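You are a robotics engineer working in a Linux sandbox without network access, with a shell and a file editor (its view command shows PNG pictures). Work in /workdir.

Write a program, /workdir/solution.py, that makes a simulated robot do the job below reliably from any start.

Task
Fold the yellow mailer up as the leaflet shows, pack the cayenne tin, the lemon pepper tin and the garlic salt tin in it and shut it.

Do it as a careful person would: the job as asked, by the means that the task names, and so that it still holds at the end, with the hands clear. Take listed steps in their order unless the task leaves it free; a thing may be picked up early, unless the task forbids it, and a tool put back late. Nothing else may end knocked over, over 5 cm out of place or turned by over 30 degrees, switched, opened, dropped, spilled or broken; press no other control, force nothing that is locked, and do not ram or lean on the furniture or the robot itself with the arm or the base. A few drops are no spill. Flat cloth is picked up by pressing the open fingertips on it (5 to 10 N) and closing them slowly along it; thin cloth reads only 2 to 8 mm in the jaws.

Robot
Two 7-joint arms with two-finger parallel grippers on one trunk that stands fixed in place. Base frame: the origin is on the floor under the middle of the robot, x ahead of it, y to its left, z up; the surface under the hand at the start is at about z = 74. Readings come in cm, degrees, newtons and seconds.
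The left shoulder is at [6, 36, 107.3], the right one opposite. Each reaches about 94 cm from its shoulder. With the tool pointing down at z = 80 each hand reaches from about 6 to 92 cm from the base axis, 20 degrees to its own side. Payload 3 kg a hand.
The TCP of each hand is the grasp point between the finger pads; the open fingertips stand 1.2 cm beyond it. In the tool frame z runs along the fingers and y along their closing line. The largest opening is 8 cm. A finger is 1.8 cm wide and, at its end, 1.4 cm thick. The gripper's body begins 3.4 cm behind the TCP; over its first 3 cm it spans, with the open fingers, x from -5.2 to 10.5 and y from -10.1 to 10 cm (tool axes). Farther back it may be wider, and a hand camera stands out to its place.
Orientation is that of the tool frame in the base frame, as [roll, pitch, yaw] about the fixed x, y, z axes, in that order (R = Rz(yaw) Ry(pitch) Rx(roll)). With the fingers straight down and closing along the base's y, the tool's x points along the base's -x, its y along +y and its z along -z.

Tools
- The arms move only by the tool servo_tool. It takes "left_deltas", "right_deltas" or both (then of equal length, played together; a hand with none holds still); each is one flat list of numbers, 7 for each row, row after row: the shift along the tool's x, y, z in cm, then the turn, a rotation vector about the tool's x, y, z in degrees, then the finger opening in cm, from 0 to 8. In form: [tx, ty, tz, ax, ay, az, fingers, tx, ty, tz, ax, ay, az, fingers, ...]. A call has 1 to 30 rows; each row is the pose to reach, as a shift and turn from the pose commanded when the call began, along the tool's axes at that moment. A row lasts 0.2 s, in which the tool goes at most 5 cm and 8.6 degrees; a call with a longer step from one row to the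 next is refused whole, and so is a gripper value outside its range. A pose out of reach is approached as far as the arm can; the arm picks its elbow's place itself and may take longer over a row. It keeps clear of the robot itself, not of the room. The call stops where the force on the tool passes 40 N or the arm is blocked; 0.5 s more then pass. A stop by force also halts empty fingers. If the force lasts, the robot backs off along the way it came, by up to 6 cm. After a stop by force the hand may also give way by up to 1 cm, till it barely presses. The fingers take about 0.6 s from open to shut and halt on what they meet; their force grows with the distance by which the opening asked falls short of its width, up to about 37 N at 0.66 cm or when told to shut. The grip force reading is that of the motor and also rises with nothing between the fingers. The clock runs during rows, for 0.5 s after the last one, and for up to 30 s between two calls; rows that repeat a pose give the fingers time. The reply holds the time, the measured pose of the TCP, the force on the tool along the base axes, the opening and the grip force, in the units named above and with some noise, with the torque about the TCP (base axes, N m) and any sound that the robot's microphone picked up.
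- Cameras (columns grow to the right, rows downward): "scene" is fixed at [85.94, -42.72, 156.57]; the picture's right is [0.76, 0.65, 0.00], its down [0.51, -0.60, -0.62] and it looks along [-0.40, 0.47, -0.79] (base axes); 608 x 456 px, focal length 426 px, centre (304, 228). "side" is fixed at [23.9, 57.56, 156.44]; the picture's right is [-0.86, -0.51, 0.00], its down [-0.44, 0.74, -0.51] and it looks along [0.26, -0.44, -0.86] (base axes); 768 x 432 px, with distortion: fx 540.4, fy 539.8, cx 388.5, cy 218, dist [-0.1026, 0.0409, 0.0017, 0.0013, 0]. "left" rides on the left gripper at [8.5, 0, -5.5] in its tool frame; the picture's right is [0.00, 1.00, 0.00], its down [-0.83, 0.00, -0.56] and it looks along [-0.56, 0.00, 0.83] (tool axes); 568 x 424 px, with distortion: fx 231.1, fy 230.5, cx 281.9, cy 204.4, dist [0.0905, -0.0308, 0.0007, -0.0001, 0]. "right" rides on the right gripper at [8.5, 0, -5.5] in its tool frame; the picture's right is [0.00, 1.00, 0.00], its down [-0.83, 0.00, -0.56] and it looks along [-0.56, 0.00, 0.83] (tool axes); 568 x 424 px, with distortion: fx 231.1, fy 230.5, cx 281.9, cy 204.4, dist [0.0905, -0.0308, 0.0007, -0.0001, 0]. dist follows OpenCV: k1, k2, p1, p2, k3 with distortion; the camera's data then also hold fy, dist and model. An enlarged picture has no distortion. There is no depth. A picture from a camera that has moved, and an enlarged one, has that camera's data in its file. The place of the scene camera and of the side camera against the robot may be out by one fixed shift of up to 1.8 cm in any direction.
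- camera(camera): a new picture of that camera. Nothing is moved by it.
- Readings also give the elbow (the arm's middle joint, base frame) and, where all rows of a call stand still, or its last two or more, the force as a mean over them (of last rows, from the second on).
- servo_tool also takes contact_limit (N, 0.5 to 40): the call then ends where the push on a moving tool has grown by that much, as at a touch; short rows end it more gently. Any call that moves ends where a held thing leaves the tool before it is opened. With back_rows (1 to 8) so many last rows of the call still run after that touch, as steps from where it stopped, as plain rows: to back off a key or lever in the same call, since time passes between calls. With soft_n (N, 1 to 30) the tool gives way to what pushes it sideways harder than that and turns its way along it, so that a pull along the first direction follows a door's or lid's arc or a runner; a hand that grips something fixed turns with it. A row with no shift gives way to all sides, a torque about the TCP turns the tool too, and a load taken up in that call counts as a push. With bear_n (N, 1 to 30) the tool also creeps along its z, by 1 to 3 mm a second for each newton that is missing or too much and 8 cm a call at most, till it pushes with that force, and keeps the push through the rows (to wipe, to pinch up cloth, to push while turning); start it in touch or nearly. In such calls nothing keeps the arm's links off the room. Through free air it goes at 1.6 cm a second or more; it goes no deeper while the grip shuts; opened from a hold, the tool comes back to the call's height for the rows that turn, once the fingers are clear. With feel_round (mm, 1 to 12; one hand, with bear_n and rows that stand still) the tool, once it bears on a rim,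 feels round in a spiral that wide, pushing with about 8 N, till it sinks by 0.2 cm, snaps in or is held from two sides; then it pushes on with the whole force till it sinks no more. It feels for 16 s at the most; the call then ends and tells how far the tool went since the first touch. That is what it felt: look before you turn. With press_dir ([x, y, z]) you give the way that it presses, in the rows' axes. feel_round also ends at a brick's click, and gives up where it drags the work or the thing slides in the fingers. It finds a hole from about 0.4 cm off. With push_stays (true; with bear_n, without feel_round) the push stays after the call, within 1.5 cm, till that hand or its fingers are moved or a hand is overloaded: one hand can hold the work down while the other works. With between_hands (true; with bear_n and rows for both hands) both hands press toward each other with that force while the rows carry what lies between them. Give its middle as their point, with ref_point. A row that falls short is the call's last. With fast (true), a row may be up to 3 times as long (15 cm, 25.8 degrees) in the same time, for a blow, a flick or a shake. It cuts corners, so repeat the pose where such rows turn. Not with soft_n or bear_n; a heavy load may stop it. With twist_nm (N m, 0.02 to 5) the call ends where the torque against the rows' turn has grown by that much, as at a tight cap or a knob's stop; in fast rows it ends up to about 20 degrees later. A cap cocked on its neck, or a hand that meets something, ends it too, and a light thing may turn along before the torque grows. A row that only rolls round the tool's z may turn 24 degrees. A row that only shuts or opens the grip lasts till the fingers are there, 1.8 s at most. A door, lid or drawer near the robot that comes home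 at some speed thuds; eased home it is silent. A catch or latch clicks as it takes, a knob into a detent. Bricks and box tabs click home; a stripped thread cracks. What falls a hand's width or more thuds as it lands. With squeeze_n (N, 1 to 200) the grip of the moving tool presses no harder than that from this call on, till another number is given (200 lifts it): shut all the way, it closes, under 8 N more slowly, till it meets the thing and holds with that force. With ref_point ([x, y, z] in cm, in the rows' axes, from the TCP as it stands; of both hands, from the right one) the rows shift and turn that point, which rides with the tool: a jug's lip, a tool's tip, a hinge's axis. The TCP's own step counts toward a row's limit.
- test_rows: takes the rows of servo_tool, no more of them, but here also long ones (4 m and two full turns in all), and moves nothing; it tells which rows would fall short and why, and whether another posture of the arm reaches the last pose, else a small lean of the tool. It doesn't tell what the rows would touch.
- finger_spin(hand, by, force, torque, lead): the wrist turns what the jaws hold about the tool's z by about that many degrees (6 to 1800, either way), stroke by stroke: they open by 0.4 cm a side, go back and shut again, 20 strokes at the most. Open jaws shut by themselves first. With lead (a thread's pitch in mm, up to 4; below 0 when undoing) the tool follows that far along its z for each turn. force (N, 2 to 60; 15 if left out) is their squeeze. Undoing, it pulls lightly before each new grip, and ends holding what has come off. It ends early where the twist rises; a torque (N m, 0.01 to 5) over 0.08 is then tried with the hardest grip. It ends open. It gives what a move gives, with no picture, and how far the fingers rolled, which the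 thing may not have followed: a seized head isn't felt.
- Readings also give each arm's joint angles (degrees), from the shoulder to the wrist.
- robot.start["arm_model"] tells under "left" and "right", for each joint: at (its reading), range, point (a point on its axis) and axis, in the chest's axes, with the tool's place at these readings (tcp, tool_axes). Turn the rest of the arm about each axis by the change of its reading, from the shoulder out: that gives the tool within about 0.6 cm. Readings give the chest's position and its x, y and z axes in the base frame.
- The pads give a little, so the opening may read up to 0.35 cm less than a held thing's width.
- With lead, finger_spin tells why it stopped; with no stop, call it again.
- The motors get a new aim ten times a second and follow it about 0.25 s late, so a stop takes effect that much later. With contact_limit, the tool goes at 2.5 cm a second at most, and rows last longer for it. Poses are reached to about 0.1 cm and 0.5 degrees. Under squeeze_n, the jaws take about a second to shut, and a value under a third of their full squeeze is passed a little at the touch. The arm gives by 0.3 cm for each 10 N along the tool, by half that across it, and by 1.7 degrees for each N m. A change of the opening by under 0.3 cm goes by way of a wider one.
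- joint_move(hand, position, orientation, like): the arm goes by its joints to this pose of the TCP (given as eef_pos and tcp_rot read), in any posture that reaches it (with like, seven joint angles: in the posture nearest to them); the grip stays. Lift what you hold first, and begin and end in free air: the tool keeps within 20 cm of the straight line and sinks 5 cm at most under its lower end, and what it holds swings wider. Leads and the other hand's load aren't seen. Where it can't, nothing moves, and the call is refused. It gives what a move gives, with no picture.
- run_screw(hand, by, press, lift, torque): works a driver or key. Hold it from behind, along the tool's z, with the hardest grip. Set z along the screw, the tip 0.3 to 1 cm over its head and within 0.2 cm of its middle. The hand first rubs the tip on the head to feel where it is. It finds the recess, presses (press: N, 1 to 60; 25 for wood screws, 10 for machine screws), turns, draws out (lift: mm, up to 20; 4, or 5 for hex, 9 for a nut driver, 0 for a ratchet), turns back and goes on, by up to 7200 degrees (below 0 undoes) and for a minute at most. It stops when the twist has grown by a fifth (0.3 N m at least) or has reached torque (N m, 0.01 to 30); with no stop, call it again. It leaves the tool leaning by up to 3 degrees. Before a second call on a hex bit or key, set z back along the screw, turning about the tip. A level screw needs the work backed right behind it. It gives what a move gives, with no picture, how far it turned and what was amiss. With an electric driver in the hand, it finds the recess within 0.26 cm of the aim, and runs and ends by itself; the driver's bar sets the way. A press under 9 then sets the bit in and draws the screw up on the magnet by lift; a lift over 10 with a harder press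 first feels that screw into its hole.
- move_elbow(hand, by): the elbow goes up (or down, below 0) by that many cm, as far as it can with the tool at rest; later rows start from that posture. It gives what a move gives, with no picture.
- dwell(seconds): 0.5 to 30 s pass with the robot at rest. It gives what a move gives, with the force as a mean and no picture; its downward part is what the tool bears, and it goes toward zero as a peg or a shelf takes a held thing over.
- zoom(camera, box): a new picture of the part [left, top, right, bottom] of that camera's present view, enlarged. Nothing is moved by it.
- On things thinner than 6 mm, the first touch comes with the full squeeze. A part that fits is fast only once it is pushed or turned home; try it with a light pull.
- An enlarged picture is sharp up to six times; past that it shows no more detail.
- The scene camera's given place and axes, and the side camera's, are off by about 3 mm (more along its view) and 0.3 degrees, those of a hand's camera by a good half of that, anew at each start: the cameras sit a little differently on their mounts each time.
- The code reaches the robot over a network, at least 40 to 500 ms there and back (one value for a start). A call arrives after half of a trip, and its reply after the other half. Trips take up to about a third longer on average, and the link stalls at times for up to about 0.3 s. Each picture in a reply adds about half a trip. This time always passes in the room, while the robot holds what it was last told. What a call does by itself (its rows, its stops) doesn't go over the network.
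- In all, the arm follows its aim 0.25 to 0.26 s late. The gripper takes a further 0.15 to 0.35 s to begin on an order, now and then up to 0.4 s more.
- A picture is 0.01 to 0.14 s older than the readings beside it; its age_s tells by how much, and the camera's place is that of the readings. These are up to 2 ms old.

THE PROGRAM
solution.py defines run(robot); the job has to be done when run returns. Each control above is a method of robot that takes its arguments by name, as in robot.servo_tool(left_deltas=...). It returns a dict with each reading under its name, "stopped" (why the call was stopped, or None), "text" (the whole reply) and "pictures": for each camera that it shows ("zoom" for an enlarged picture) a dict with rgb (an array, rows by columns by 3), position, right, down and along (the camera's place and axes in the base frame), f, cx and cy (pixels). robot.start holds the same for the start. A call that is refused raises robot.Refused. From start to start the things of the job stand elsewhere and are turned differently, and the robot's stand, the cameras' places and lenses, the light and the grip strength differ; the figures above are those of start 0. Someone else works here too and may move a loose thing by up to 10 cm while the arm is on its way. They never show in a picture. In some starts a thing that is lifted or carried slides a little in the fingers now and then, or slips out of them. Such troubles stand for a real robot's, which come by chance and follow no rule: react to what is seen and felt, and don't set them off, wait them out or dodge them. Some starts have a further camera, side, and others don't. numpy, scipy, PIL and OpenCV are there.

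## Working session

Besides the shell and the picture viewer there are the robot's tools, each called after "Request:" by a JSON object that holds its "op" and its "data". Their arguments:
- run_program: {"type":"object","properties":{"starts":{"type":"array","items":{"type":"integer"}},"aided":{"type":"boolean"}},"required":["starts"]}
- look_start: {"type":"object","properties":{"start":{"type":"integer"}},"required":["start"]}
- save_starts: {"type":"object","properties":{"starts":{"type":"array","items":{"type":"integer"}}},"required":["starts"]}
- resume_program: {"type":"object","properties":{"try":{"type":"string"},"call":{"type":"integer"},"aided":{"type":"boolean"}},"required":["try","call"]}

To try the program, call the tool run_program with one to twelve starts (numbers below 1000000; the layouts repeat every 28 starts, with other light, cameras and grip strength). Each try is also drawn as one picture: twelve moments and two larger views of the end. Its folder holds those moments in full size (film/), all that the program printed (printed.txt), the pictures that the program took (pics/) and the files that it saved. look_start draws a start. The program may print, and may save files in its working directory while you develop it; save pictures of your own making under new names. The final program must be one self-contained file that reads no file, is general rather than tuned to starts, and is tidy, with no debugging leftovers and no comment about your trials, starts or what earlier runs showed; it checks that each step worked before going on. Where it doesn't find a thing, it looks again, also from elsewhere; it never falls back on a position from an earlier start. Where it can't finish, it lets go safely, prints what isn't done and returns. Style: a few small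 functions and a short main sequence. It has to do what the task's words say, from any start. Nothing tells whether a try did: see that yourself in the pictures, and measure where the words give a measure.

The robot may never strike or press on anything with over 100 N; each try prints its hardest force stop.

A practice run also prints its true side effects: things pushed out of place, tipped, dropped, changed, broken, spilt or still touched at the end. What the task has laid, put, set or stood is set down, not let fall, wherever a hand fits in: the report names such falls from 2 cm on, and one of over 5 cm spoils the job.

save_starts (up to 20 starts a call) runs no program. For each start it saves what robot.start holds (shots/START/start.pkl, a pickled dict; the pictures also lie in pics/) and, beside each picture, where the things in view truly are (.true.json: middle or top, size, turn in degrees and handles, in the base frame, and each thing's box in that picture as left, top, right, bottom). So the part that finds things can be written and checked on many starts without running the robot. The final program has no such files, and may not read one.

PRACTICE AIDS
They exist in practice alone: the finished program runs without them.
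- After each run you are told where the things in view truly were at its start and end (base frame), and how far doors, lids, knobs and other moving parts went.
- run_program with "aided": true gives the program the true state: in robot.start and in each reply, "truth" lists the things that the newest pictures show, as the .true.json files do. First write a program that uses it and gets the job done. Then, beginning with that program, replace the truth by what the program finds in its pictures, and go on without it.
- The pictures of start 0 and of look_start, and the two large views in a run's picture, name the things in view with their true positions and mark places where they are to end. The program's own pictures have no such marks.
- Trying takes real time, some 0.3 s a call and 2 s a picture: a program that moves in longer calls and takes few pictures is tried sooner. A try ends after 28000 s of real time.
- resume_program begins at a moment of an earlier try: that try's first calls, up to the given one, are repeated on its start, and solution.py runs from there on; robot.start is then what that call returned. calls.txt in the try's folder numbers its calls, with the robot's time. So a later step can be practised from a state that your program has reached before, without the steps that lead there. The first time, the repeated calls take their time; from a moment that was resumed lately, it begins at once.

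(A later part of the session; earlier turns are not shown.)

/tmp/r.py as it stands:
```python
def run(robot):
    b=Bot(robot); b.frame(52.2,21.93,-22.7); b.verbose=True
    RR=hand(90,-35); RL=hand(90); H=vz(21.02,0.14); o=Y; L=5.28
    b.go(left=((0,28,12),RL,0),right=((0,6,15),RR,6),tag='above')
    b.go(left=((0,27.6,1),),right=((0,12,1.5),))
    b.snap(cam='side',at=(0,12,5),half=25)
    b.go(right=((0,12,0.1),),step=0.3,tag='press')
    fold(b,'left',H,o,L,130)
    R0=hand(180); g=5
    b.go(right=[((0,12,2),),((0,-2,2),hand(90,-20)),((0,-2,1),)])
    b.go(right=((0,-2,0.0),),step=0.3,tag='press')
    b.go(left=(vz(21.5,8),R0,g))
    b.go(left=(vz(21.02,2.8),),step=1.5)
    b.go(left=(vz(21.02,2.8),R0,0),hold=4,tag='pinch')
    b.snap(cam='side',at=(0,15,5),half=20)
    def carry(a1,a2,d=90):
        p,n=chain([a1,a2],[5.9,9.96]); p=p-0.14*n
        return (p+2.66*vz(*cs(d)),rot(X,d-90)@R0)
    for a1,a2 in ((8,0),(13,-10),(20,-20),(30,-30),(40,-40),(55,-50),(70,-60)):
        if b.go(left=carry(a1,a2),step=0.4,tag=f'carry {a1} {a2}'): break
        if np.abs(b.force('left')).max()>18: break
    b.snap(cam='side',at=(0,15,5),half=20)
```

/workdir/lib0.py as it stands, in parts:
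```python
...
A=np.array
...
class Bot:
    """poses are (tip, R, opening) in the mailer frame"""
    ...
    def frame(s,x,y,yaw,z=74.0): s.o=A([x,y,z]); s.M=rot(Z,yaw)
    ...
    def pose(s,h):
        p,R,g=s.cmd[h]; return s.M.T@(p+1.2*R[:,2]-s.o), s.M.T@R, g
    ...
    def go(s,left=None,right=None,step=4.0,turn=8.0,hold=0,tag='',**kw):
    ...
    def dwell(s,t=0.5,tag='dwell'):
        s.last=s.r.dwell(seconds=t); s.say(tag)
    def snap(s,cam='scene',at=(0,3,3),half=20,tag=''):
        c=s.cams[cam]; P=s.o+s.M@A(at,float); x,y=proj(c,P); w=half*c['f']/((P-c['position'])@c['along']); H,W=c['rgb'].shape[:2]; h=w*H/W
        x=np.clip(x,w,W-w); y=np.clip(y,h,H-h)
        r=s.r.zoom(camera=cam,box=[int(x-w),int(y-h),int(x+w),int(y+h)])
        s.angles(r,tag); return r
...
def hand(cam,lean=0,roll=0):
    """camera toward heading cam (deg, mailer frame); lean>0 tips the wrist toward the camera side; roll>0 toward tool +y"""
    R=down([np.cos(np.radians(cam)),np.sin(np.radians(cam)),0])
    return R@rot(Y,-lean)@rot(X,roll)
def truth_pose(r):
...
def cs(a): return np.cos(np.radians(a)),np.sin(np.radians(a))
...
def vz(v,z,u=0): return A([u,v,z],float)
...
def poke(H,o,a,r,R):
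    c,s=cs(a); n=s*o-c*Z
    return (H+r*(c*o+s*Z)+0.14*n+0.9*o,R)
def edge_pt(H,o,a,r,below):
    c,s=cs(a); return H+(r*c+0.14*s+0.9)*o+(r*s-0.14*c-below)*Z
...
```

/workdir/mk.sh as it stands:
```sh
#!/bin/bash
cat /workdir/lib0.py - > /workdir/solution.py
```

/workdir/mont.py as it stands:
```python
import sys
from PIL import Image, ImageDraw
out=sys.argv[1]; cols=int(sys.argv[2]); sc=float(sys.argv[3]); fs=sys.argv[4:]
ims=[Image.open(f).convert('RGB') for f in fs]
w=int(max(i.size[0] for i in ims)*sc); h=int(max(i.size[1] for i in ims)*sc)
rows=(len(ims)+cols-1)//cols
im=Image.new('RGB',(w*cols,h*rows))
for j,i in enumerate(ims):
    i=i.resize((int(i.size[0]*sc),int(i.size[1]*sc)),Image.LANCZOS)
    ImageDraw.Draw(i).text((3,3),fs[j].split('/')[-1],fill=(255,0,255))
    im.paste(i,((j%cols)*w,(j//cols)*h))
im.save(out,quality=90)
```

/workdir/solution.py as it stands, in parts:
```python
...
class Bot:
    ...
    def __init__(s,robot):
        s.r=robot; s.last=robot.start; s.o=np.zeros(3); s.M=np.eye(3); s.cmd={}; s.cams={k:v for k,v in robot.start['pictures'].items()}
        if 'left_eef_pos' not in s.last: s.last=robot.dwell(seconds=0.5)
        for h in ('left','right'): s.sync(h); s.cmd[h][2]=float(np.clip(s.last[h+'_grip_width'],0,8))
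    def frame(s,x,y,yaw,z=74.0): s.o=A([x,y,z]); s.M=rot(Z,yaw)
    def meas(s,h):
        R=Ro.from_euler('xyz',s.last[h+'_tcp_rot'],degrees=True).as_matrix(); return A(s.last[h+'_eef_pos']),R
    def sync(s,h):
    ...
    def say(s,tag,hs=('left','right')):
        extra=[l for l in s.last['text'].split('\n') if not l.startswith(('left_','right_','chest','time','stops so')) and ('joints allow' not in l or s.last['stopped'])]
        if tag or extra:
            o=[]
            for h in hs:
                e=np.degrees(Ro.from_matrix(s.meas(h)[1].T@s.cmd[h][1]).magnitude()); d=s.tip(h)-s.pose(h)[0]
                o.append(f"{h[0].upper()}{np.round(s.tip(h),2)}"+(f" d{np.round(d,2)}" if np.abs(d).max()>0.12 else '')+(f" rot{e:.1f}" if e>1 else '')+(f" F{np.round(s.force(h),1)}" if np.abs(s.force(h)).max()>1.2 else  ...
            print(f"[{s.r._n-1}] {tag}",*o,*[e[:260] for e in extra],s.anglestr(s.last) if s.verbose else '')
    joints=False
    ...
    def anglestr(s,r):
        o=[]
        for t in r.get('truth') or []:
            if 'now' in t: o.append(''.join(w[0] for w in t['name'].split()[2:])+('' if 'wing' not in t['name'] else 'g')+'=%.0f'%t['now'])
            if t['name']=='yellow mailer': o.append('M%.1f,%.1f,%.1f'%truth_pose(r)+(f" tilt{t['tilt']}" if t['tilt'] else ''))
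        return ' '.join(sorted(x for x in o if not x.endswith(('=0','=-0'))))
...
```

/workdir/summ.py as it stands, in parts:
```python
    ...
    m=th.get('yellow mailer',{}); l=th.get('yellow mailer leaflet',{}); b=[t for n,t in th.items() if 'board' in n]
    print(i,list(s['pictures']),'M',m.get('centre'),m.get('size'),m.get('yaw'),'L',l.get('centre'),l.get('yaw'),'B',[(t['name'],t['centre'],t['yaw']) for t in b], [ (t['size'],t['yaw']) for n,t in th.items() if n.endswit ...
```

Request:
{"op": "run_program", "data": {"starts": [14], "aided": true}}

```text
start 14: the program ran to its end; ended at 54 s after 26 calls; force stops 0; side effects: fry mailer is still touched; picture: runs/022_start14/film.png
truly, at the start (base frame, cm): yellow mailer middle [52.2, 21.9, 74.1], turned -23.0 degrees; cayenne tin middle [47.2, -18.7, 75.6], turned -105.0 degrees; yellow mailer inside top [52.4, 22.3, 74.3], turned -23.0 degrees; lemon pepper tin middle [55.3, -21.3, 75.6], turned -110.0 degrees; garlic salt tin middle [63.4, -24.0, 75.6], turned -104.0 degrees; yellow mailer back wall middle [55.3, 29.4, 74.1], turned to -0.0 degrees (shut 90.0, open 0.0); yellow mailer right back ear middle [66.1, 24.7, 74.1], turned to 0.0 degrees (shut 90.0, open 0.0); yellow mailer right lid wing middle [68.4, 32.6, 74.1], turned to 0.0 degrees (shut 90.0, open 0.0); yellow mailer lid middle [58.4, 36.7, 74.1], turned to -0.0 degrees (shut 90.0, open 0.0); yellow mailer right outer wall middle [64.0, 17.0, 74.1], turned to -0.0 degrees (shut 90.0, open 0.0); yellow mailer right wall top middle [67.0, 15.7, 74.1], turned to -0.0 degrees (shut 90.0, open 0.0); yellow mailer tuck flap middle [61.3, 43.7, 74.1], turned to -0.0 degrees (shut 90.0, open 0.0); yellow mailer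 right inner wall middle [70.0, 14.5, 74.1], turned to -0.0 degrees (shut 90.0, open 0.0); yellow mailer left back ear middle [44.4, 33.8, 74.1], turned to 0.0 degrees (shut 90.0, open 0.0); yellow mailer left lid wing middle [48.4, 40.9, 74.1], turned to 0.0 degrees (shut 90.0, open 0.0); yellow mailer front wall middle [49.1, 14.5, 74.1], turned to 0.0 degrees (shut 90.0, open 0.0)
truly, at the end (base frame, cm): yellow mailer middle [51.5, 20.3, 74.1], turned -23.0 degrees; cayenne tin middle [47.2, -18.7, 75.6], turned -105.0 degrees; yellow mailer inside top [51.7, 20.7, 74.3], turned -23.0 degrees; lemon pepper tin middle [55.3, -21.3, 75.6], turned -110.0 degrees; garlic salt tin middle [63.4, -24.0, 75.6], turned -104.0 degrees; yellow mailer front wall middle [48.4, 12.9, 74.2], turned to 0.1 degrees (shut 90.0, open 0.0); yellow mailer back wall middle [54.7, 27.8, 74.2], turned to 0.0 degrees (shut 90.0, open 0.0); yellow mailer lid middle [57.8, 35.1, 74.2], turned to -0.0 degrees (shut 90.0, open 0.0); yellow mailer tuck flap middle [60.7, 42.1, 74.2], turned to -0.0 degrees (shut 90.0, open 0.0); yellow mailer left outer wall middle [39.7, 25.3, 74.1], turned to 0.0 degrees (shut 90.0, open 0.0); yellow mailer right outer wall middle [63.3, 15.4, 74.2], turned to 0.1 degrees (shut 90.0, open 0.0); yellow mailer left front ear middle [37.6, 17.6, 74.2], turned to 0.0 degrees (shut 90.0, open 0.0); yellow mailer right front ear middle [59.2, 8.4, 74.2], turned to 0.0 degrees (shut 90.0, open 0.0); yellow mailer left back ear middle [43.8, 32.2, 74.2], turned to 0.0 degrees (shut 90.0, open 0.0); yellow mailer right back ear middle [65.4, 23.1, 74.2], turned to 0.1 degrees (shut 90.0, open 0.0); yellow mailer left lid wing middle [47.8, 39.4, 74.2], turned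 to 0.0 degrees (shut 90.0, open 0.0)
truly, parts that move: yellow mailer back wall turns from 90 (shut) to 0 (open) degrees: -0 at the start, -0 to -0 on the way, 0 at the end; yellow mailer right back ear turns from 90 (shut) to 0 (open) degrees: 0 at the start, 0 to 0.1 on the way, 0.1 at the end; yellow mailer right lid wing turns from 90 (shut) to 0 (open) degrees: 0 at the start, 0 to 0 on the way, 0 at the end; yellow mailer lid turns from 90 (shut) to 0 (open) degrees: -0 at the start, -0 to -0 on the way, -0 at the end; yellow mailer right outer wall turns from 90 (shut) to 0 (open) degrees: -0 at the start, -0 to 0.1 on the way, 0.1 at the end; yellow mailer right wall top turns from 90 (shut) to 0 (open) degrees: -0 at the start, -0 to -0 on the way, -0 at the end; yellow mailer tuck flap turns from 90 (shut) to 0 (open) degrees: -0 at the start, -0 to -0 on the way, -0 at the end; yellow mailer right inner wall turns from 90 (shut) to 0 (open) degrees: -0 at the start, -0 to -0 on the way, -0 at the end
[1] above L[-0.01 28.03 12.08] R[ 0.06  6.   15.05] M52.2,21.9,-22.6
[2]  L[-0.07 27.64  3.91] F[1.5 0.1 0. ] R[0.02 9.83 6.4 ] right hand out of reach, approached as far as the arm can: row 3 (row 3: joint 7 at its end (1 is at the shoulder); short by 1.6 cm and 0.0 degrees) left joints allow a turn about the tool's z of: [120.0, -280.0] right joints allow a turn about the tool's z of: [0.0, -320.0] M52.2,21.9,-22.6
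   [3]  M52.2,21.9,-22.6
[4] press R[-0.01 10.09  5.3 ] right hand out of reach, approached as far as the arm can: row 5 (row 5: joint 7 at its end (1 is at the shoulder); short by 0.4 cm and 0.0 degrees) right joints allow a turn about the tool's z of: [0.0, -330.0] M52.2,21.9,-22.7
[6] push L[ 0.16 27.08  0.04] d[0.16 0.13 0.12] F[-1.3  3.1  4.6] M52.2,21.8,-22.8
[7] stroke 1 L[ 0.06 26.57  2.07] M52.1,21.6,-22.6
[8] again L[ 0.07 26.89  0.14] d[ 0.07 -0.06 -0.22] M52.1,21.6,-22.6
[9] stroke 2 L[ 0.04 23.1   3.73] d[ 0.04  0.11 -0.13] M52.1,21.6,-22.6
[10] poke L[ 0.04 19.57  3.  ] d[ 0.04  0.04 -0.2 ] M52.1,21.6,-22.6
[11] back L[ 0.07 26.1   7.93] d[ 0.07  0.08 -0.21] M52.1,21.6,-22.6
[12]  R[-0.04 10.26  5.12] right hand out of reach, approached as far as the arm can: row 1 (row 1: joint 7 at its end (1 is at the shoulder); short by 3.6 cm and 0.0 degrees) right joints allow a turn about the tool's z of: [0.0, -320.0] M52.1,21.6,-22.6
[14] press R[-0.07 -1.63  0.81] d[-0.07  0.37  0.81] F[-1.7  5.3 16.1] M51.5,20.4,-22.8
[17] pinch L[-0.07 21.02  2.81] M51.5,20.4,-23.0
   [18]  M51.5,20.4,-23.0
[19] carry 8 0 L[-0.07 20.83  5.06] M51.5,20.4,-23.0
[20] carry 13 -10 L[-0.1  20.83  4.71] M51.5,20.4,-23.0
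[21] carry 20 -20 L[-0.01 20.59  4.87] M51.5,20.4,-23.0
[22] carry 30 -30 L[ 0.04 20.17  5.68] M51.5,20.4,-23.0
[23] carry 40 -40 L[ 0.01 19.58  6.69] M51.5,20.3,-23.0
[24] carry 55 -50 L[-0.03 18.45  8.51] M51.5,20.3,-23.0
[25] carry 70 -60 L[ 0.05 16.9  10.11] M51.5,20.3,-23.0
   [26]  M51.5,20.3,-23.0
```

```bash
cd /workdir; sed -n '/^def run/,$p' solution.py | sed 's/RR=hand(90,-35)/RR=hand(-90,18)/; s/(0,12,0.1)/(0,12,-0.1)/; s/hand(90,-20)/hand(-90,0)/; s/(0,-2,0.0)/(0,-2,-0.3)/; s/b.frame(52.2,21.93,-22.7)/b.frame(*truth_pose(robot.start))/' > /tmp/r.py; ./mk.sh < /tmp/r.py
```

```text
(no output)
```

Request:
{"op": "run_program", "data": {"starts": [5], "aided": true}}

```text
start 5: the program ran to its end; ended at 44 s after 25 calls; force stops 0; side effects: fry mailer is still touched; picture: runs/023_start5/film.png
truly, at the start (base frame, cm): yellow mailer middle [43.6, 19.5, 74.1], turned -26.0 degrees; cayenne tin middle [39.0, -8.6, 75.6], turned -139.0 degrees; yellow mailer inside top [43.8, 19.8, 74.3], turned -26.0 degrees; lemon pepper tin middle [44.2, -15.3, 75.6], turned -144.0 degrees; garlic salt tin middle [49.4, -22.0, 75.6], turned -138.0 degrees; yellow mailer lid middle [50.7, 33.9, 74.1], turned to -0.0 degrees (shut 90.0, open 0.0); yellow mailer right lid wing middle [60.4, 29.2, 74.1], turned to 0.0 degrees (shut 90.0, open 0.0); yellow mailer tuck flap middle [54.0, 40.7, 74.1], turned to -0.0 degrees (shut 90.0, open 0.0); yellow mailer back wall middle [47.2, 26.8, 74.1], turned to -0.0 degrees (shut 90.0, open 0.0); yellow mailer right back ear middle [57.7, 21.5, 74.1], turned to 0.0 degrees (shut 90.0, open 0.0); yellow mailer leaflet middle [78.8, 28.2, 87.3], turned -101.0 degrees; yellow mailer left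 lid wing middle [40.9, 38.7, 74.1], turned to 0.0 degrees (shut 90.0, open 0.0); yellow mailer right outer wall middle [55.2, 13.9, 74.1], turned to -0.0 degrees (shut 90.0, open 0.0); yellow mailer left back ear middle [36.6, 31.8, 74.1], turned to 0.0 degrees (shut 90.0, open 0.0); yellow mailer right wall top middle [58.1, 12.4, 74.1], turned to -0.0 degrees (shut 90.0, open 0.0); small teal board middle [44.2, -15.3, 74.4], turned -142.0 degrees
truly, at the end (base frame, cm): yellow mailer middle [43.7, 19.6, 74.1], turned -26.0 degrees; cayenne tin middle [39.0, -8.6, 75.6], turned -139.0 degrees; yellow mailer inside top [43.9, 19.9, 74.3], turned -26.0 degrees; lemon pepper tin middle [44.2, -15.3, 75.6], turned -144.0 degrees; garlic salt tin middle [49.4, -22.0, 75.6], turned -138.0 degrees; yellow mailer front wall middle [40.2, 12.3, 74.2], turned to 0.0 degrees (shut 90.0, open 0.0); yellow mailer back wall middle [47.3, 26.9, 74.1], turned to -0.0 degrees (shut 90.0, open 0.0); yellow mailer lid middle [50.7, 34.0, 74.2], turned to 0.0 degrees (shut 90.0, open 0.0); yellow mailer tuck flap middle [54.1, 40.8, 74.2], turned to 0.4 degrees (shut 90.0, open 0.0); yellow mailer left outer wall middle [32.2, 25.2, 74.1], turned to 0.0 degrees (shut 90.0, open 0.0); yellow mailer right outer wall middle [55.2, 14.0, 74.1], turned to 0.0 degrees (shut 90.0, open 0.0); yellow mailer left front ear middle [29.7, 17.6, 74.2], turned to 0.0 degrees (shut 90.0, open 0.0); yellow mailer right front ear middle [50.8, 7.3, 74.2], turned to 0.0 degrees (shut 90.0, open 0.0); yellow mailer left back ear middle [36.6, 31.9, 74.2], turned to 0.2 degrees (shut 90.0, open 0.0); yellow mailer left lid wing middle [41.0, 38.8, 74.2], turned to 0.1 degrees (shut 90.0, open 0.0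); yellow mailer right back ear middle [57.8, 21.6, 74.2], turned to 0.2 degrees (shut 90.0, open 0.0)
truly, parts that move: yellow mailer lid turns from 90 (shut) to 0 (open) degrees: -0 at the start, -0 to 7.4 on the way, 0 at the end; yellow mailer right lid wing turns from 90 (shut) to 0 (open) degrees: 0 at the start, 0 to 0.1 on the way, 0.1 at the end; yellow mailer tuck flap turns from 90 (shut) to 0 (open) degrees: -0 at the start, -0 to 4.1 on the way, 0.4 at the end; yellow mailer back wall turns from 90 (shut) to 0 (open) degrees: -0 at the start, -0 to -0 on the way, -0 at the end; yellow mailer right back ear turns from 90 (shut) to 0 (open) degrees: 0 at the start, 0 to 0.2 on the way, 0.2 at the end; yellow mailer left lid wing turns from 90 (shut) to 0 (open) degrees: 0 at the start, 0 to 0.1 on the way, 0.1 at the end; yellow mailer right outer wall turns from 90 (shut) to 0 (open) degrees: -0 at the start, -0 to -0 on the way, 0 at the end; yellow mailer left back ear turns from 90 (shut) to 0 (open) degrees: 0 at the start, 0 to 0.2 on the way, 0.2 at the end
[1] above L[-0.02 27.98 12.04] R[-0.02  6.02 15.02] M43.6,19.5,-26.0
   [3]  M43.6,19.5,-26.0
[4] press R[-0.03 11.98  0.56] d[-0.03 -0.02  0.66] F[-0.7 -3.7 10.2] M43.7,19.5,-25.9
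[6] push L[-0.01 27.24  0.03] d[-0.01  0.29  0.11] F[-0.4  7.   0.7] M43.7,19.5,-25.9
[7] stroke 1 L[-0.03 26.97  2.35] d[-0.03  0.47  0.18] F[ 0.7 13.7  0.6] M43.7,19.4,-25.9 l=7 tf=4
[8] again L[-0.   26.95  0.38] M43.7,19.5,-26.1
[9] stroke 2 L[ 0.02 22.92  3.87] M43.7,19.5,-26.1
[10] poke L[ 0.03 19.69  3.48] d[0.03 0.16 0.28] F[-1.7  5.5  4.2] M43.7,19.5,-26.0
[11] back L[ 0.03 25.98  8.22] M43.7,19.5,-26.1
[13] press R[-0.   -2.    0.31] d[-0.   -0.    0.61] F[-1.  -5.4 12.2] M43.7,19.5,-25.8
[16] pinch L[-0.04 20.99  2.89] M43.7,19.6,-25.9
   [17]  M43.7,19.6,-25.9
[18] carry 8 0 L[ 0.01 20.81  5.09] M43.7,19.6,-25.9
[19] carry 13 -10 L[-0.01 20.79  4.68] M43.7,19.6,-25.9
[20] carry 20 -20 L[ 0.02 20.64  4.8 ] M43.7,19.6,-25.9
[21] carry 30 -30 L[-0.04 20.18  5.76] M43.7,19.6,-25.9
[22] carry 40 -40 L[-0.01 19.58  6.57] M43.7,19.6,-25.9
[23] carry 55 -50 L[ 0.06 18.43  8.56] M43.7,19.6,-25.9
[24] carry 70 -60 L[-0.   17.01 10.07] M43.7,19.6,-25.9
   [25]  M43.7,19.6,-25.9
```

```bash
cd /workdir; ./mk.sh <<'E'
def run(robot):
    b=Bot(robot); b.frame(*truth_pose(robot.start)); b.verbose=True
    RR=hand(-90); RL=hand(90); H=vz(-5.15,0.14); o=-Y; L=5.9; u=A([3,0,0]); H=H+u
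    b.go(left=((3,12,12),RL,6),right=((3,-13,12),RR,0),tag='above')
    b.go(left=((3,13,1),),right=((3,-12.4,1),))
    b.snap(cam='side',at=(0,3,5),half=28)
    b.go(left=((3,13,-0.3),),right=((3,-12.4,-0.1),),step=0.3,tag='press')
    G=lambda w,**k: b.go(right=w,**k)
    G((H+(L+0.65)*o-0.24*Z,),step=0.2,hold=2,tag='push')
    for aa in ((3,7,12),(17,22,27),(32,37,42),(47,52,57),(62,67,72,77,82)):
        G([(edge_pt(H,o,a,L-0.25+0.3*np.clip((a-30)/45,0,1),0.1),) for a in aa],step=0.6,tag='stroke')
    G((b.pose('right')[0]-1.3*Z,),step=0.5,tag='slide')
    r=4.5
    for a in (100,120,140,150): G([poke(H,o,x,r,RR) for x in (a-10,a)],step=0.8,hold=3,tag='poke')
    b.dwell(6)
    G([poke(H,o,a,r,RR) for a in range(140,79,-10)]+[(H+4*o+4*Z,),(H+5*o+8*Z,)],step=1,tag='back')
    for a in (80,70,60,45):
        c,s=cs(a); 
        G([(H-3*o+8*Z,),(H-2*o+4.5*Z,),(H+(5.9*c-1.04)*o+(5.9*s-1.5)*Z if a<0 else H+(4.5*c-1.04/s)*o+4.5*s*Z,)],step=1,hold=3,tag='push back %d'%a)
        G([(H-2*o+4.5*Z,)],step=1,hold=3,tag='   released')
E
```

```text
(no output)
```

Request:
{"op": "run_program", "data": {"starts": [5], "aided": true}}

```text
start 5: the program ran to its end; ended at 34 s after 25 calls; force stops 1, the hardest at 40 N; side effects: fry mailer lid is still touched; picture: runs/024_start5/film.png
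truly, at the start (base frame, cm): yellow mailer middle [43.6, 19.5, 74.1], turned -26.0 degrees; cayenne tin middle [39.0, -8.6, 75.6], turned -139.0 degrees; yellow mailer inside top [43.8, 19.8, 74.3], turned -26.0 degrees; lemon pepper tin middle [44.2, -15.3, 75.6], turned -144.0 degrees; garlic salt tin middle [49.4, -22.0, 75.6], turned -138.0 degrees; yellow mailer lid middle [50.7, 33.9, 74.1], turned to -0.0 degrees (shut 90.0, open 0.0); yellow mailer right lid wing middle [60.4, 29.2, 74.1], turned to 0.0 degrees (shut 90.0, open 0.0); yellow mailer tuck flap middle [54.0, 40.7, 74.1], turned to -0.0 degrees (shut 90.0, open 0.0); yellow mailer back wall middle [47.2, 26.8, 74.1], turned to -0.0 degrees (shut 90.0, open 0.0); yellow mailer right back ear middle [57.7, 21.5, 74.1], turned to 0.0 degrees (shut 90.0, open 0.0); yellow mailer leaflet middle [78.8, 28.2, 87.3], turned -101.0 degrees; yellow mailer left lid wing middle [40.9, 38.7, 74.1], turned to 0.0 degrees (shut 90.0, open 0.0); yellow mailer right outer wall middle [55.2, 13.9, 74.1], turned to -0.0 degrees (shut 90.0, open 0.0); yellow mailer left back ear middle [36.6, 31.8, 74.1], turned to 0.0 degrees (shut 90.0, open 0.0); yellow mailer right wall top middle [58.1, 12.4, 74.1], turned to -0.0 degrees (shut 90.0, open 0.0); small teal board middle [44.2, -15.3, 74.4], turned -142.0 degrees
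truly, at the end (base frame, cm): yellow mailer middle [43.7, 19.7, 74.1], turned -26.0 degrees; cayenne tin middle [39.0, -8.6, 75.6], turned -139.0 degrees; yellow mailer inside top [43.9, 20.1, 74.3], turned -26.0 degrees; lemon pepper tin middle [44.2, -15.3, 75.6], turned -144.0 degrees; garlic salt tin middle [49.4, -22.0, 75.6], turned -138.0 degrees; yellow mailer lid middle [50.7, 34.1, 74.1], turned to 0.0 degrees (shut 90.0, open 0.0); yellow mailer back wall middle [47.3, 27.0, 74.1], turned to -0.0 degrees (shut 90.0, open 0.0); yellow mailer front wall middle [40.2, 12.4, 74.1], turned to -0.0 degrees (shut 90.0, open 0.0); yellow mailer right lid wing middle [60.5, 29.4, 74.2], turned to 0.1 degrees (shut 90.0, open 0.0); yellow mailer right back ear middle [57.8, 21.7, 74.2], turned to 0.1 degrees (shut 90.0, open 0.0); yellow mailer right front ear middle [50.8, 7.4, 74.1], turned to -0.0 degrees (shut 90.0, open 0.0); yellow mailer tuck flap middle [54.1, 40.9, 74.1], turned to 0.0 degrees (shut 90.0, open 0.0); yellow mailer right outer wall middle [55.2, 14.1, 74.1], turned to 0.0 degrees (shut 90.0, open 0.0); yellow mailer left lid wing middle [41.0, 38.9, 74.2], turned to 0.1 degrees (shut 90.0, open 0.0); yellow mailer right wall top middle [58.2, 12.6, 74.1], turned to -0.0 degrees (shut 90.0, open 0.0); yellow mailer left back ear middle [36.6, 32.0, 74.2], turned to 0.1 degrees (shut 90.0, open 0.0)
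truly, parts that move: yellow mailer lid turns from 90 (shut) to 0 (open) degrees: -0 at the start, -0 to -0 on the way, 0 at the end; yellow mailer right lid wing turns from 90 (shut) to 0 (open) degrees: 0 at the start, 0 to 0.1 on the way, 0.1 at the end; yellow mailer tuck flap turns from 90 (shut) to 0 (open) degrees: -0 at the start, -0 to -0 on the way, 0 at the end; yellow mailer back wall turns from 90 (shut) to 0 (open) degrees: -0 at the start, -0 to -0 on the way, -0 at the end; yellow mailer right back ear turns from 90 (shut) to 0 (open) degrees: 0 at the start, 0 to 0.1 on the way, 0.1 at the end; yellow mailer left lid wing turns from 90 (shut) to 0 (open) degrees: 0 at the start, 0 to 0.1 on the way, 0.1 at the end; yellow mailer right outer wall turns from 90 (shut) to 0 (open) degrees: -0 at the start, -0 to -0 on the way, 0 at the end; yellow mailer left back ear turns from 90 (shut) to 0 (open) degrees: 0 at the start, 0 to 0.1 on the way, 0.1 at the end
0.0 degrees) right joints allow a turn about the tool's z of: [20.0, -30.0] M43.7,19.7,-26.1
[16] dwell L[ 3.04 13.07  0.32] F[-1.9 -0.2  0.5] R[ 2.98 -4.52  4.32] M43.7,19.7,-26.1
[17] back R[ 2.98 -4.52  4.32] right hand out of reach, approached as far as the arm can: row 1 (row 1: the arm would meet the other arm; short by 0.7 cm and 0.0 degrees) right joints allow a turn about the tool's z of: [20.0, -30.0] M43.7,19.7,-26.1
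[18] push back 80 R[ 3.02 -4.5   4.47] right hand out of reach, approached as far as the arm can: row 1 (row 1: the arm would meet the other arm; short by 0.8 cm and 0.0 degrees) right joints allow a turn about the tool's z of: [20.0, -10.0] M43.7,19.7,-26.1
[19]    released R[ 3.02 -4.52  4.45] right hand out of reach, approached as far as the arm can: row 1 (row 1: the arm would meet the other arm; short by 0.7 cm and 0.0 degrees) right joints allow a turn about the tool's z of: [20.0, -10.0] M43.7,19.7,-26.1
[20] push back 70 R[ 3.01 -4.51  4.45] right hand out of reach, approached as far as the arm can: row 1 (row 1: the arm would meet the other arm; short by 0.9 cm and 0.0 degrees) right joints allow a turn about the tool's z of: [20.0, -10.0] M43.7,19.7,-26.1
[21]    released R[ 3.01 -4.51  4.46] right hand out of reach, approached as far as the arm can: row 1 (row 1: the arm would meet the other arm; short by 0.7 cm and 0.0 degrees) right joints allow a turn about the tool's z of: [20.0, -10.0] M43.7,19.7,-26.1
[22] push back 60 R[ 3.01 -4.51  4.45] right hand out of reach, approached as far as the arm can: row 1 (row 1: the arm would meet the other arm; short by 0.9 cm and 0.0 degrees) right joints allow a turn about the tool's z of: [20.0, -10.0] M43.7,19.7,-26.1
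[23]    released R[ 3.01 -4.51  4.45] right hand out of reach, approached as far as the arm can: row 1 (row 1: the arm would meet the other arm; short by 0.7 cm and 0.0 degrees) right joints allow a turn about the tool's z of: [20.0, -10.0] M43.7,19.7,-26.1
[24] push back 45 R[ 3.01 -4.51  4.45] right hand out of reach, approached as far as the arm can: row 1 (row 1: the arm would meet the other arm; short by 0.9 cm and 0.0 degrees) right joints allow a turn about the tool's z of: [20.0, -10.0] M43.7,19.7,-26.1
[25]    released R[ 3.01 -4.51  4.45] right hand out of reach, approached as far as the arm can: row 1 (row 1: the arm would meet the other arm; short by 0.7 cm and 0.0 degrees) right joints allow a turn about the tool's z of: [20.0, -10.0] M43.7,19.7,-26.1
```

```bash
cd /workdir; head -16 runs/024_start5/printed.txt | cut -c1-330; python3 mont.py pics/b.jpg 2 1 $(ls runs/024_start5/film/* | tail -2)
```

```text
[1] above L[ 3.03 12.06 11.96] F[0.3 1.2 0.7] R[  2.9  -12.99  12.01] M43.6,19.5,-26.0
   [3]  M43.6,19.5,-26.0
[4] press L[ 3.03 13.06  0.3 ] d[0.03 0.06 0.6 ] F[-3.4  0.2 13.8] R[  3.05 -12.51   0.02] d[ 0.05 -0.11  0.12] F[0.4 0.2 2.1] M43.6,19.5,-26.0
[5] push R[  3.07 -12.22   0.05] right joints allow a turn about the tool's z of: [170.0, -240.0] stopped in row 3 (right hand): the force on the tool passed its limit at 40 N (the readings are from after the stop); the commanded pose is now the measured one M43.6,19.5,-25.7
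[6] stroke R[  3.1  -11.6    1.06] M43.7,19.7,-26.1
[7] stroke R[  3.04 -11.18   2.51] M43.7,19.7,-26.1
[8] stroke R[  3.08 -10.37   3.81] M43.7,19.7,-26.1
[9] stroke R[ 2.97 -9.31  4.89] M43.7,19.7,-26.1
[10] stroke R[ 2.93 -7.    5.89] M43.7,19.7,-26.1
[11] slide R[ 2.98 -7.03  4.57] M43.7,19.7,-26.1
[12] poke R[ 3.04 -5.42  4.61] M43.7,19.7,-26.1
[13] poke R[ 2.98 -4.52  4.31] right hand out of reach, approached as far as the arm can: row 2 (row 2: the arm would meet the other arm; short by 0.7 cm and 0.0 degrees) right joints allow a turn about the tool's z of: [20.0, -30.0] M43.7,19.7,-26.1
[14] poke R[ 2.98 -4.52  4.33] right hand out of reach, approached as far as the arm can: row 1 (row 1: the arm would meet the other arm; short by 0.7 cm and 0.0 degrees) right joints allow a turn about the tool's z of: [20.0, -30.0] M43.7,19.7,-26.1
[15] poke R[ 2.98 -4.52  4.32] right hand out of reach, approached as far as the arm can: row 1 (row 1: the arm would meet the other arm; short by 0.7 cm and 0.0 degrees) right joints allow a turn about the tool's z of: [20.0, -30.0] M43.7,19.7,-26.1
[16] dwell L[ 3.04 13.07  0.32] F[-1.9 -0.2  0.5] R[ 2.98 -4.52  4.32] M43.7,19.7,-26.1
[17] back R[ 2.98 -4.52  4.32] right hand out of reach, approached as far as the arm can: row 1 (row 1: the arm would meet the other arm; short by 0.7 cm and 0.0 degrees) right joints allow a turn about the tool's z of: [20.0, -30.0] M43.7,19.7,-26.1
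```

View /workdir/runs/024_start5/film.png

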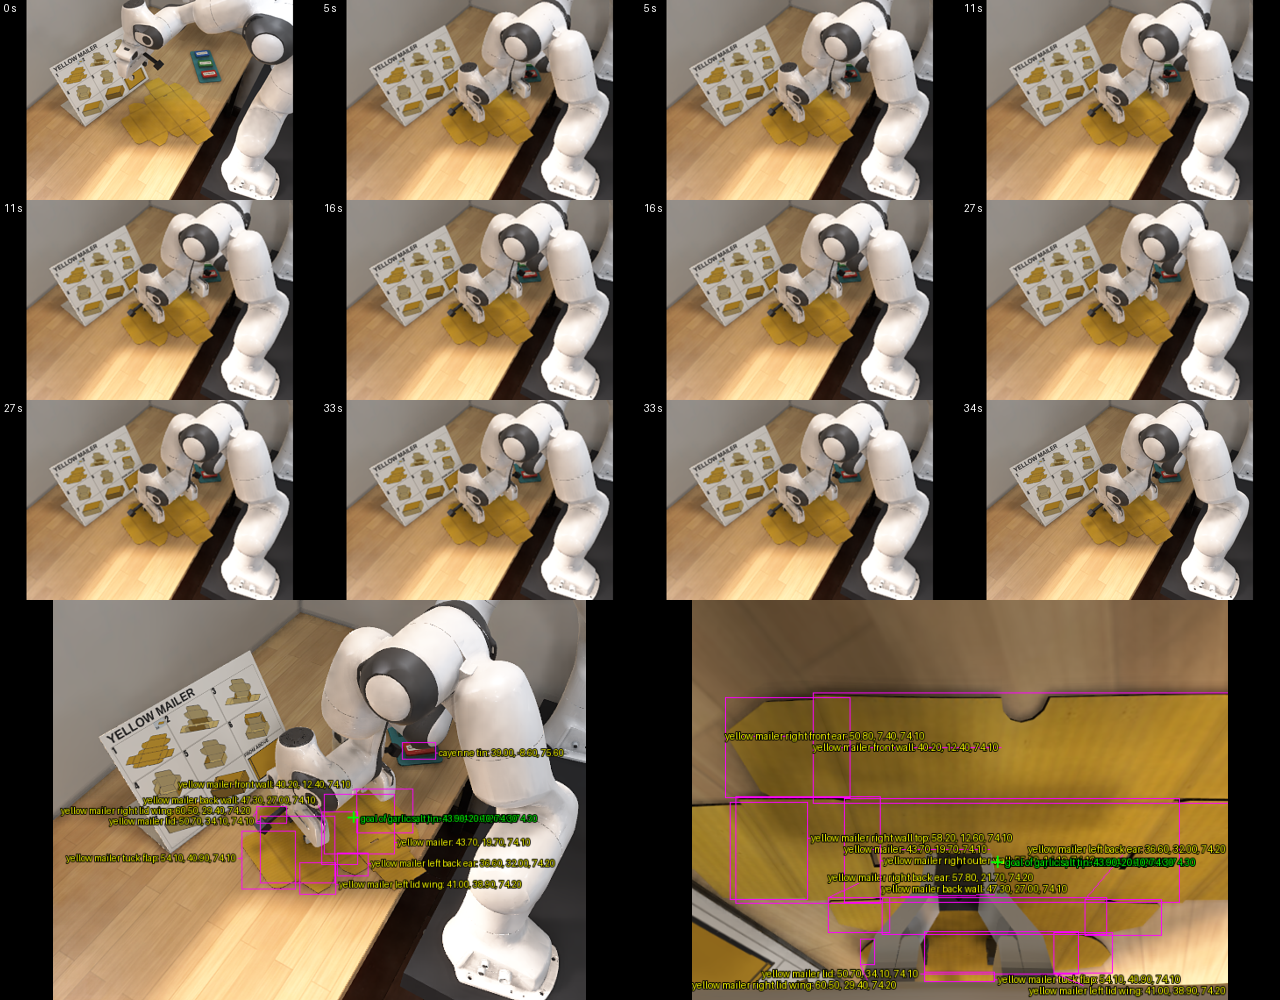

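```bash
cd /workdir; cat > lib0.py <<'E'
import numpy as np, cv2, time
from scipy.spatial.transform import Rotation as Ro
A=np.array
np.set_printoptions(suppress=True)
def unit(v): v=A(v,float); return v/np.linalg.norm(v)
def rot(ax,deg): return Ro.from_rotvec(unit(ax)*np.radians(deg)).as_matrix()
def cs(a): return np.cos(np.radians(a)),np.sin(np.radians(a))
def heading(o): return np.degrees(np.arctan2(o[1],o[0]))
def wrap(a,mid=0): return (a-mid+180)%360-180+mid
X,Y,Z=np.eye(3)
DOWN=np.diag([1.,-1,-1])
def hand(cam,lean=0,roll=0): return rot(Z,cam)@DOWN@rot(Y,-lean)@rot(X,roll)
def tilt(R,toward,deg): return rot(np.cross(Z,[*cs(toward),0]),deg)@R
def split(R):
    ax=np.cross(-Z,R[:,2]); n=np.linalg.norm(ax); sw=ax/n*np.arctan2(n,-R[2,2]) if n>1e-9 else ax
    return heading((Ro.from_rotvec(-sw).as_matrix()@R)[:,0]),sw
def join(tw,sw): return Ro.from_rotvec(sw).as_matrix()@rot(Z,tw)@DOWN
def proj(c,P):
    d=A(P,float)-c['position']; z=d@c['along']; x=d@c['right']/z; y=d@c['down']/z
    if 'dist' in c:
        k1,k2,p1,p2,k3=c['dist']; r2=x*x+y*y; k=1+k1*r2+k2*r2*r2
        x,y=x*k+2*p1*x*y+p2*(r2+2*x*x), y*k+p1*(r2+2*y*y)+2*p2*x*y
    return c['cx']+c['f']*x, c['cy']+c.get('fy',c['f'])*y
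SH={'left':A([6,36,107.3]),'right':A([6,-36,107.3])}
class Bot:
    joints=False; verbose=True
    def __init__(s,robot):
        s.r=robot; s.last=robot.start; s.o=np.zeros(3); s.M=np.eye(3); s.cmd={}; s.var={}; s.cams=dict(robot.start.get('pictures') or {})
        if 'left_eef_pos' not in s.last: s.last=robot.dwell(seconds=0.5)
        for h in SH: s.sync(h); s.cmd[h][2]=float(np.clip(s.last[h+'_grip_width'],0,8))
    def frame(s,x,y,yaw,z=74.0): s.o=A([x,y,z]); s.M=rot(Z,yaw)
    def meas(s,h):
        R=Ro.from_euler('xyz',s.last[h+'_tcp_rot'],degrees=True).as_matrix(); return A(s.last[h+'_eef_pos']),R
    def sync(s,h):
        p,R=s.meas(h); s.cmd[h]=[p,R,s.cmd[h][2] if h in s.cmd else 8.0]; s.var[h]=3.
    def pose(s,h):
        p,R,g=s.cmd[h]; return s.M.T@(p+1.2*R[:,2]-s.o), s.M.T@R, g
    def tip(s,h):
        p,R=s.meas(h); return s.M.T@(p+1.2*R[:,2]-s.o)
    def force(s,h): return s.M.T@A(s.last[h+'_force'])
    def turn(s,h,R0,R1,t1):
        a,b=split(R0)[0],split(R1)[0]; d=wrap(b-a)
        if abs(d)<50: return d
        j7=s.last[h+'_joint angles'][6]; sg=1 if h=='left' else -1
        daz=heading(t1-SH[h])-heading(s.meas(h)[0]-SH[h]); d0=wrap(a-split(s.meas(h)[1])[0])
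        return min((d,d-360,d+360),key=lambda x:abs(j7+sg*(d0+x-daz)+45))
    def go(s,left=None,right=None,step=4.0,turn=8.0,hold=0,tag='',**kw):
        paths={h:([w] if isinstance(w,tuple) else list(w)) for h,w in (('left',left),('right',right)) if w is not None}
        n=max(len(w) for w in paths.values()); rows={h:[] for h in paths}; cur={h:list(s.cmd[h]) for h in paths}
        for i in range(n):
            tg={};k=1
            for h,w in paths.items():
                t,R,g=(tuple(w[min(i,len(w)-1)])+(None,None))[:3]
                R0=cur[h][1]; R=R0 if R is None else s.M@R; g=cur[h][2] if g is None else g
                t0=cur[h][0]+1.2*R0[:,2]; t=t0 if t is None else s.o+s.M@A(t,float)
                a,sw=split(R0); da=s.turn(h,R0,R,t); ds=split(R)[1]-sw
                tg[h]=(t0,t,a,da,sw,ds,g); k=max(k,int(np.ceil(np.linalg.norm(t-t0)/step-1e-6)),int(np.ceil((np.degrees(np.linalg.norm(ds))+abs(da))/turn-1e-6)))
            for h,(t0,t,a,da,sw,ds,g) in tg.items():
                for f in np.arange(1,k+1)/k:
                    R=join(a+da*f,sw+ds*f); rows[h].append([t0+(t-t0)*f-1.2*R[:,2],R,g])
                cur[h]=rows[h][-1]
        for h in rows: rows[h]+= [rows[h][-1]]*hold
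        for a in range(0,len(rows[h]),30):
            args={}
            for h in rows:
                p0,R0,_=s.cmd[h]
                args[h+'_deltas']=[float(x) for p,R,g in rows[h][a:a+30] for x in (*(R0.T@(p-p0)),*Ro.from_matrix(R0.T@R).as_rotvec(degrees=True),g)]
            s.last=s.r.servo_tool(**args,**kw)
            for h in rows: s.cmd[h]=list(rows[h][a:a+30][-1])
            why=s.last['stopped'] or ('short' if 'short by' in s.last['text'] else None)
            if why or 'bear_n' in kw or 'soft_n' in kw:
                for h in (s.cmd if s.last['stopped'] else rows): s.sync(h)
            else:
                for h in rows:
                    if np.linalg.norm(s.force(h))<1.5 and s.tip(h)[2]>0.8:
                        k=s.var[h]/(s.var[h]+1); s.var[h]*=1-k; p,R=s.meas(h)
                        s.cmd[h][0]=s.cmd[h][0]+k*(p-s.cmd[h][0]); s.cmd[h][1]=Ro.from_rotvec(k*Ro.from_matrix(R@s.cmd[h][1].T).as_rotvec()).as_matrix()@s.cmd[h][1]
            if why: break
        s.say(tag,list(rows),why)
        if why and s.strict and 'contact_limit' not in kw: raise Halt
        return why
    strict=True
    def say(s,tag,hs=('left','right'),why=None):
        extra=[l for l in s.last['text'].split('\n') if not l.startswith(('left_','right_','chest','time','stops so')) and 'joints allow' not in l]
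        if tag or extra:
            o=[]
            for h in hs:
                e=np.degrees(Ro.from_matrix(s.meas(h)[1].T@s.cmd[h][1]).magnitude()); d=s.tip(h)-s.pose(h)[0]
                o.append(f"{h[0].upper()}{np.round(s.tip(h),2)}"+(f" d{np.round(d,2)}" if np.abs(d).max()>0.15 else '')+(f" rot{e:.1f}" if e>1 else '')+(f" F{np.round(s.force(h),1)}" if np.abs(s.force(h)).max()>1.2 else '')+(f" g{s.last[h+'_grip_width']}" if abs(s.last[h+'_grip_width']-s.cmd[h][2])>0.05 else '')+(' q%s'%np.round(s.last[h+'_joint angles']).astype(int) if s.joints or why else ''))
            print(f"[{s.r._n-1}] {tag}",*o,*[e[:200] for e in extra],s.anglestr(s.last) if s.verbose else '')
    def dwell(s,t=0.5,tag='dwell'):
        s.last=s.r.dwell(seconds=t); s.say(tag)
    def snap(s,cam='scene',at=(0,3,3),half=20,tag=''):
        if cam not in s.cams or cam in SH: s.cams[cam]=s.r.camera(camera=cam)['pictures'][cam]
        c=s.cams[cam]; P=s.o+s.M@A(at,float); x,y=proj(c,P); w=half*c['f']/((P-c['position'])@c['along']); H,W=c['rgb'].shape[:2]; w=min(w,W/2); h=w*H/W
        x=np.clip(x,w,W-w); y=np.clip(y,h,H-h)
        r=s.r.zoom(camera=cam,box=[int(x-w),int(y-h),int(x+w),int(y+h)])
        print(f'   [{s.r._n-1}] pic {cam} {tag}',s.anglestr(r)); return r
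    shown={}
    def anglestr(s,r):
        o=[]
        for t in r.get('truth') or []:
            if 'now' in t: k=''.join(w[0] for w in t['name'].split()[2:])+('' if 'wing' not in t['name'] else 'g'); v='%d'%round(t['now'])
            elif t['name']=='yellow mailer': k='M'; v='%.1f,%.1f,%.1f'%truth_pose(r)+(f" tilt{t['tilt']}" if t['tilt'] else '')
            else: continue
            if s.shown.get(k,'0')!=v: o.append(k+'='+v); s.shown[k]=v
        return ' '.join(sorted(o))
class Halt(Exception): pass
def truth_pose(r):
    th={t['name'].replace('yellow mailer','').strip():t for t in r['truth']}
    loc={'front wall':(0,-5.15),'back wall':(0,5.15),'left outer wall':(-9.82,0),'right outer wall':(9.82,0)}
    a=[(0,0)];q=[th['']['centre'][:2]]
    for n,p in loc.items():
        if n in th: a.append(p); q.append(th[n]['pivot'][:2])
    for s,sg in (('left',-1),('right',1)):
        if s+' wall top' in th and s+' outer wall' in th and abs(th[s+' outer wall']['now'])<3: a.append((15.74*sg,0)); q.append(th[s+' wall top']['pivot'][:2])
    if len(a)<2: return (*q[0],th['']['yaw'])
    a=A(a,float)@[1,1j]; q=A(q)@[1,1j]; e=np.sum((q-q.mean())*np.conj(a-a.mean())); e/=abs(e); o=q.mean()-e*a.mean()
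    return o.real,o.imag,np.degrees(np.angle(e))
def touch(R,point,n,half=(0.9,1.4)):
    n=A(n,float); c=-sum(np.clip((R[:,i]@n)*6,-1,1)*half[i]*R[:,i] for i in (0,1))
    return A(point,float)-c
def chain(angles,lens,v0=5.15):
    p=A([0,v0,0.14]); a=0
    for t,l in zip(angles,lens):
        a+=t; c,s=cs(a); p=p+l*A([0,c,s])
    return p,A([0,s,-c])
def vz(v,z,u=0): return A([u,v,z],float)
def edge_pt(H,o,a,r,below):
    c,s=cs(a); return H+(r*c+0.14*s+0.9)*o+(r*s-0.14*c-below)*Z
def poke(H,o,a,r,R=None):
    c,s=cs(a); n=s*o-c*Z
    return (H+r*(c*o+s*Z)+0.14*n+0.9*o,R)
def run(robot):
    b=Bot(robot)
    try: job(b,robot)
    except Halt:
        print('HALT'); b.snap('side'); b.snap('scene')
E
./mk.sh <<'E'
def job(b,robot):
    b.frame(*truth_pose(robot.start))
    RR=hand(-90); RL=hand(90,15); H=vz(-5.15,0.14); o=-Y; L=5.9
    b.go(left=((0,16,12),RL,6),right=((0,-13,12),RR,4),tag='above')
    b.go(left=((0,16,1.2),),right=((0,-12.6,1),))
    b.snap(cam='side',at=(0,3,5),half=28)
    G=lambda w,**k: b.go(right=w,**k)
    G(((0,-12.6,0.14),),step=0.3,tag='hover')
    G(((0,-11.55,0.14),),step=0.15,tag='align')
    b.o=b.o+b.M@A([0,b.tip('right')[1]+0.9+11.05,0])
    b.go(left=((0,16,-0.1),),right=((0,-12.0,-0.1),),step=0.3,tag='press')
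    G((H+(L+0.62)*o-0.24*Z,),step=0.07,hold=1,tag='push')
    for aa in ((3,7,12),(17,22,27),(32,37,42),(47,52,57),(62,67,72,77,82)):
        G([(edge_pt(H,o,a,L-0.25+0.3*np.clip((a-30)/45,0,1),0.1),) for a in aa],step=0.6,tag='stroke')
    G((b.pose('right')[0]-1.3*Z,),step=0.5,tag='slide')
    r=4.5
    for a in (100,120,140,150): G([poke(H,o,x,r,RR) for x in (a-10,a)],step=0.8,hold=3,tag='poke')
    b.dwell(6)
    G([poke(H,o,a,r,RR) for a in range(140,79,-10)]+[(H+4*o+4*Z,),(H+5*o+8*Z,)],step=1,tag='back')
    G([(H-3*o+8*Z,),(H-2*o+4.5*Z,)])
    for a in (80,70,60,45):
        c,s=cs(a)
        G([(H+(4.5*c-1.04/s)*o+4.5*s*Z,)],step=1,hold=3,tag='push back %d'%a)
        G([(H-2*o+4.5*Z,)],step=1,hold=3,tag='   released')
E
```

```text
(no output)
```

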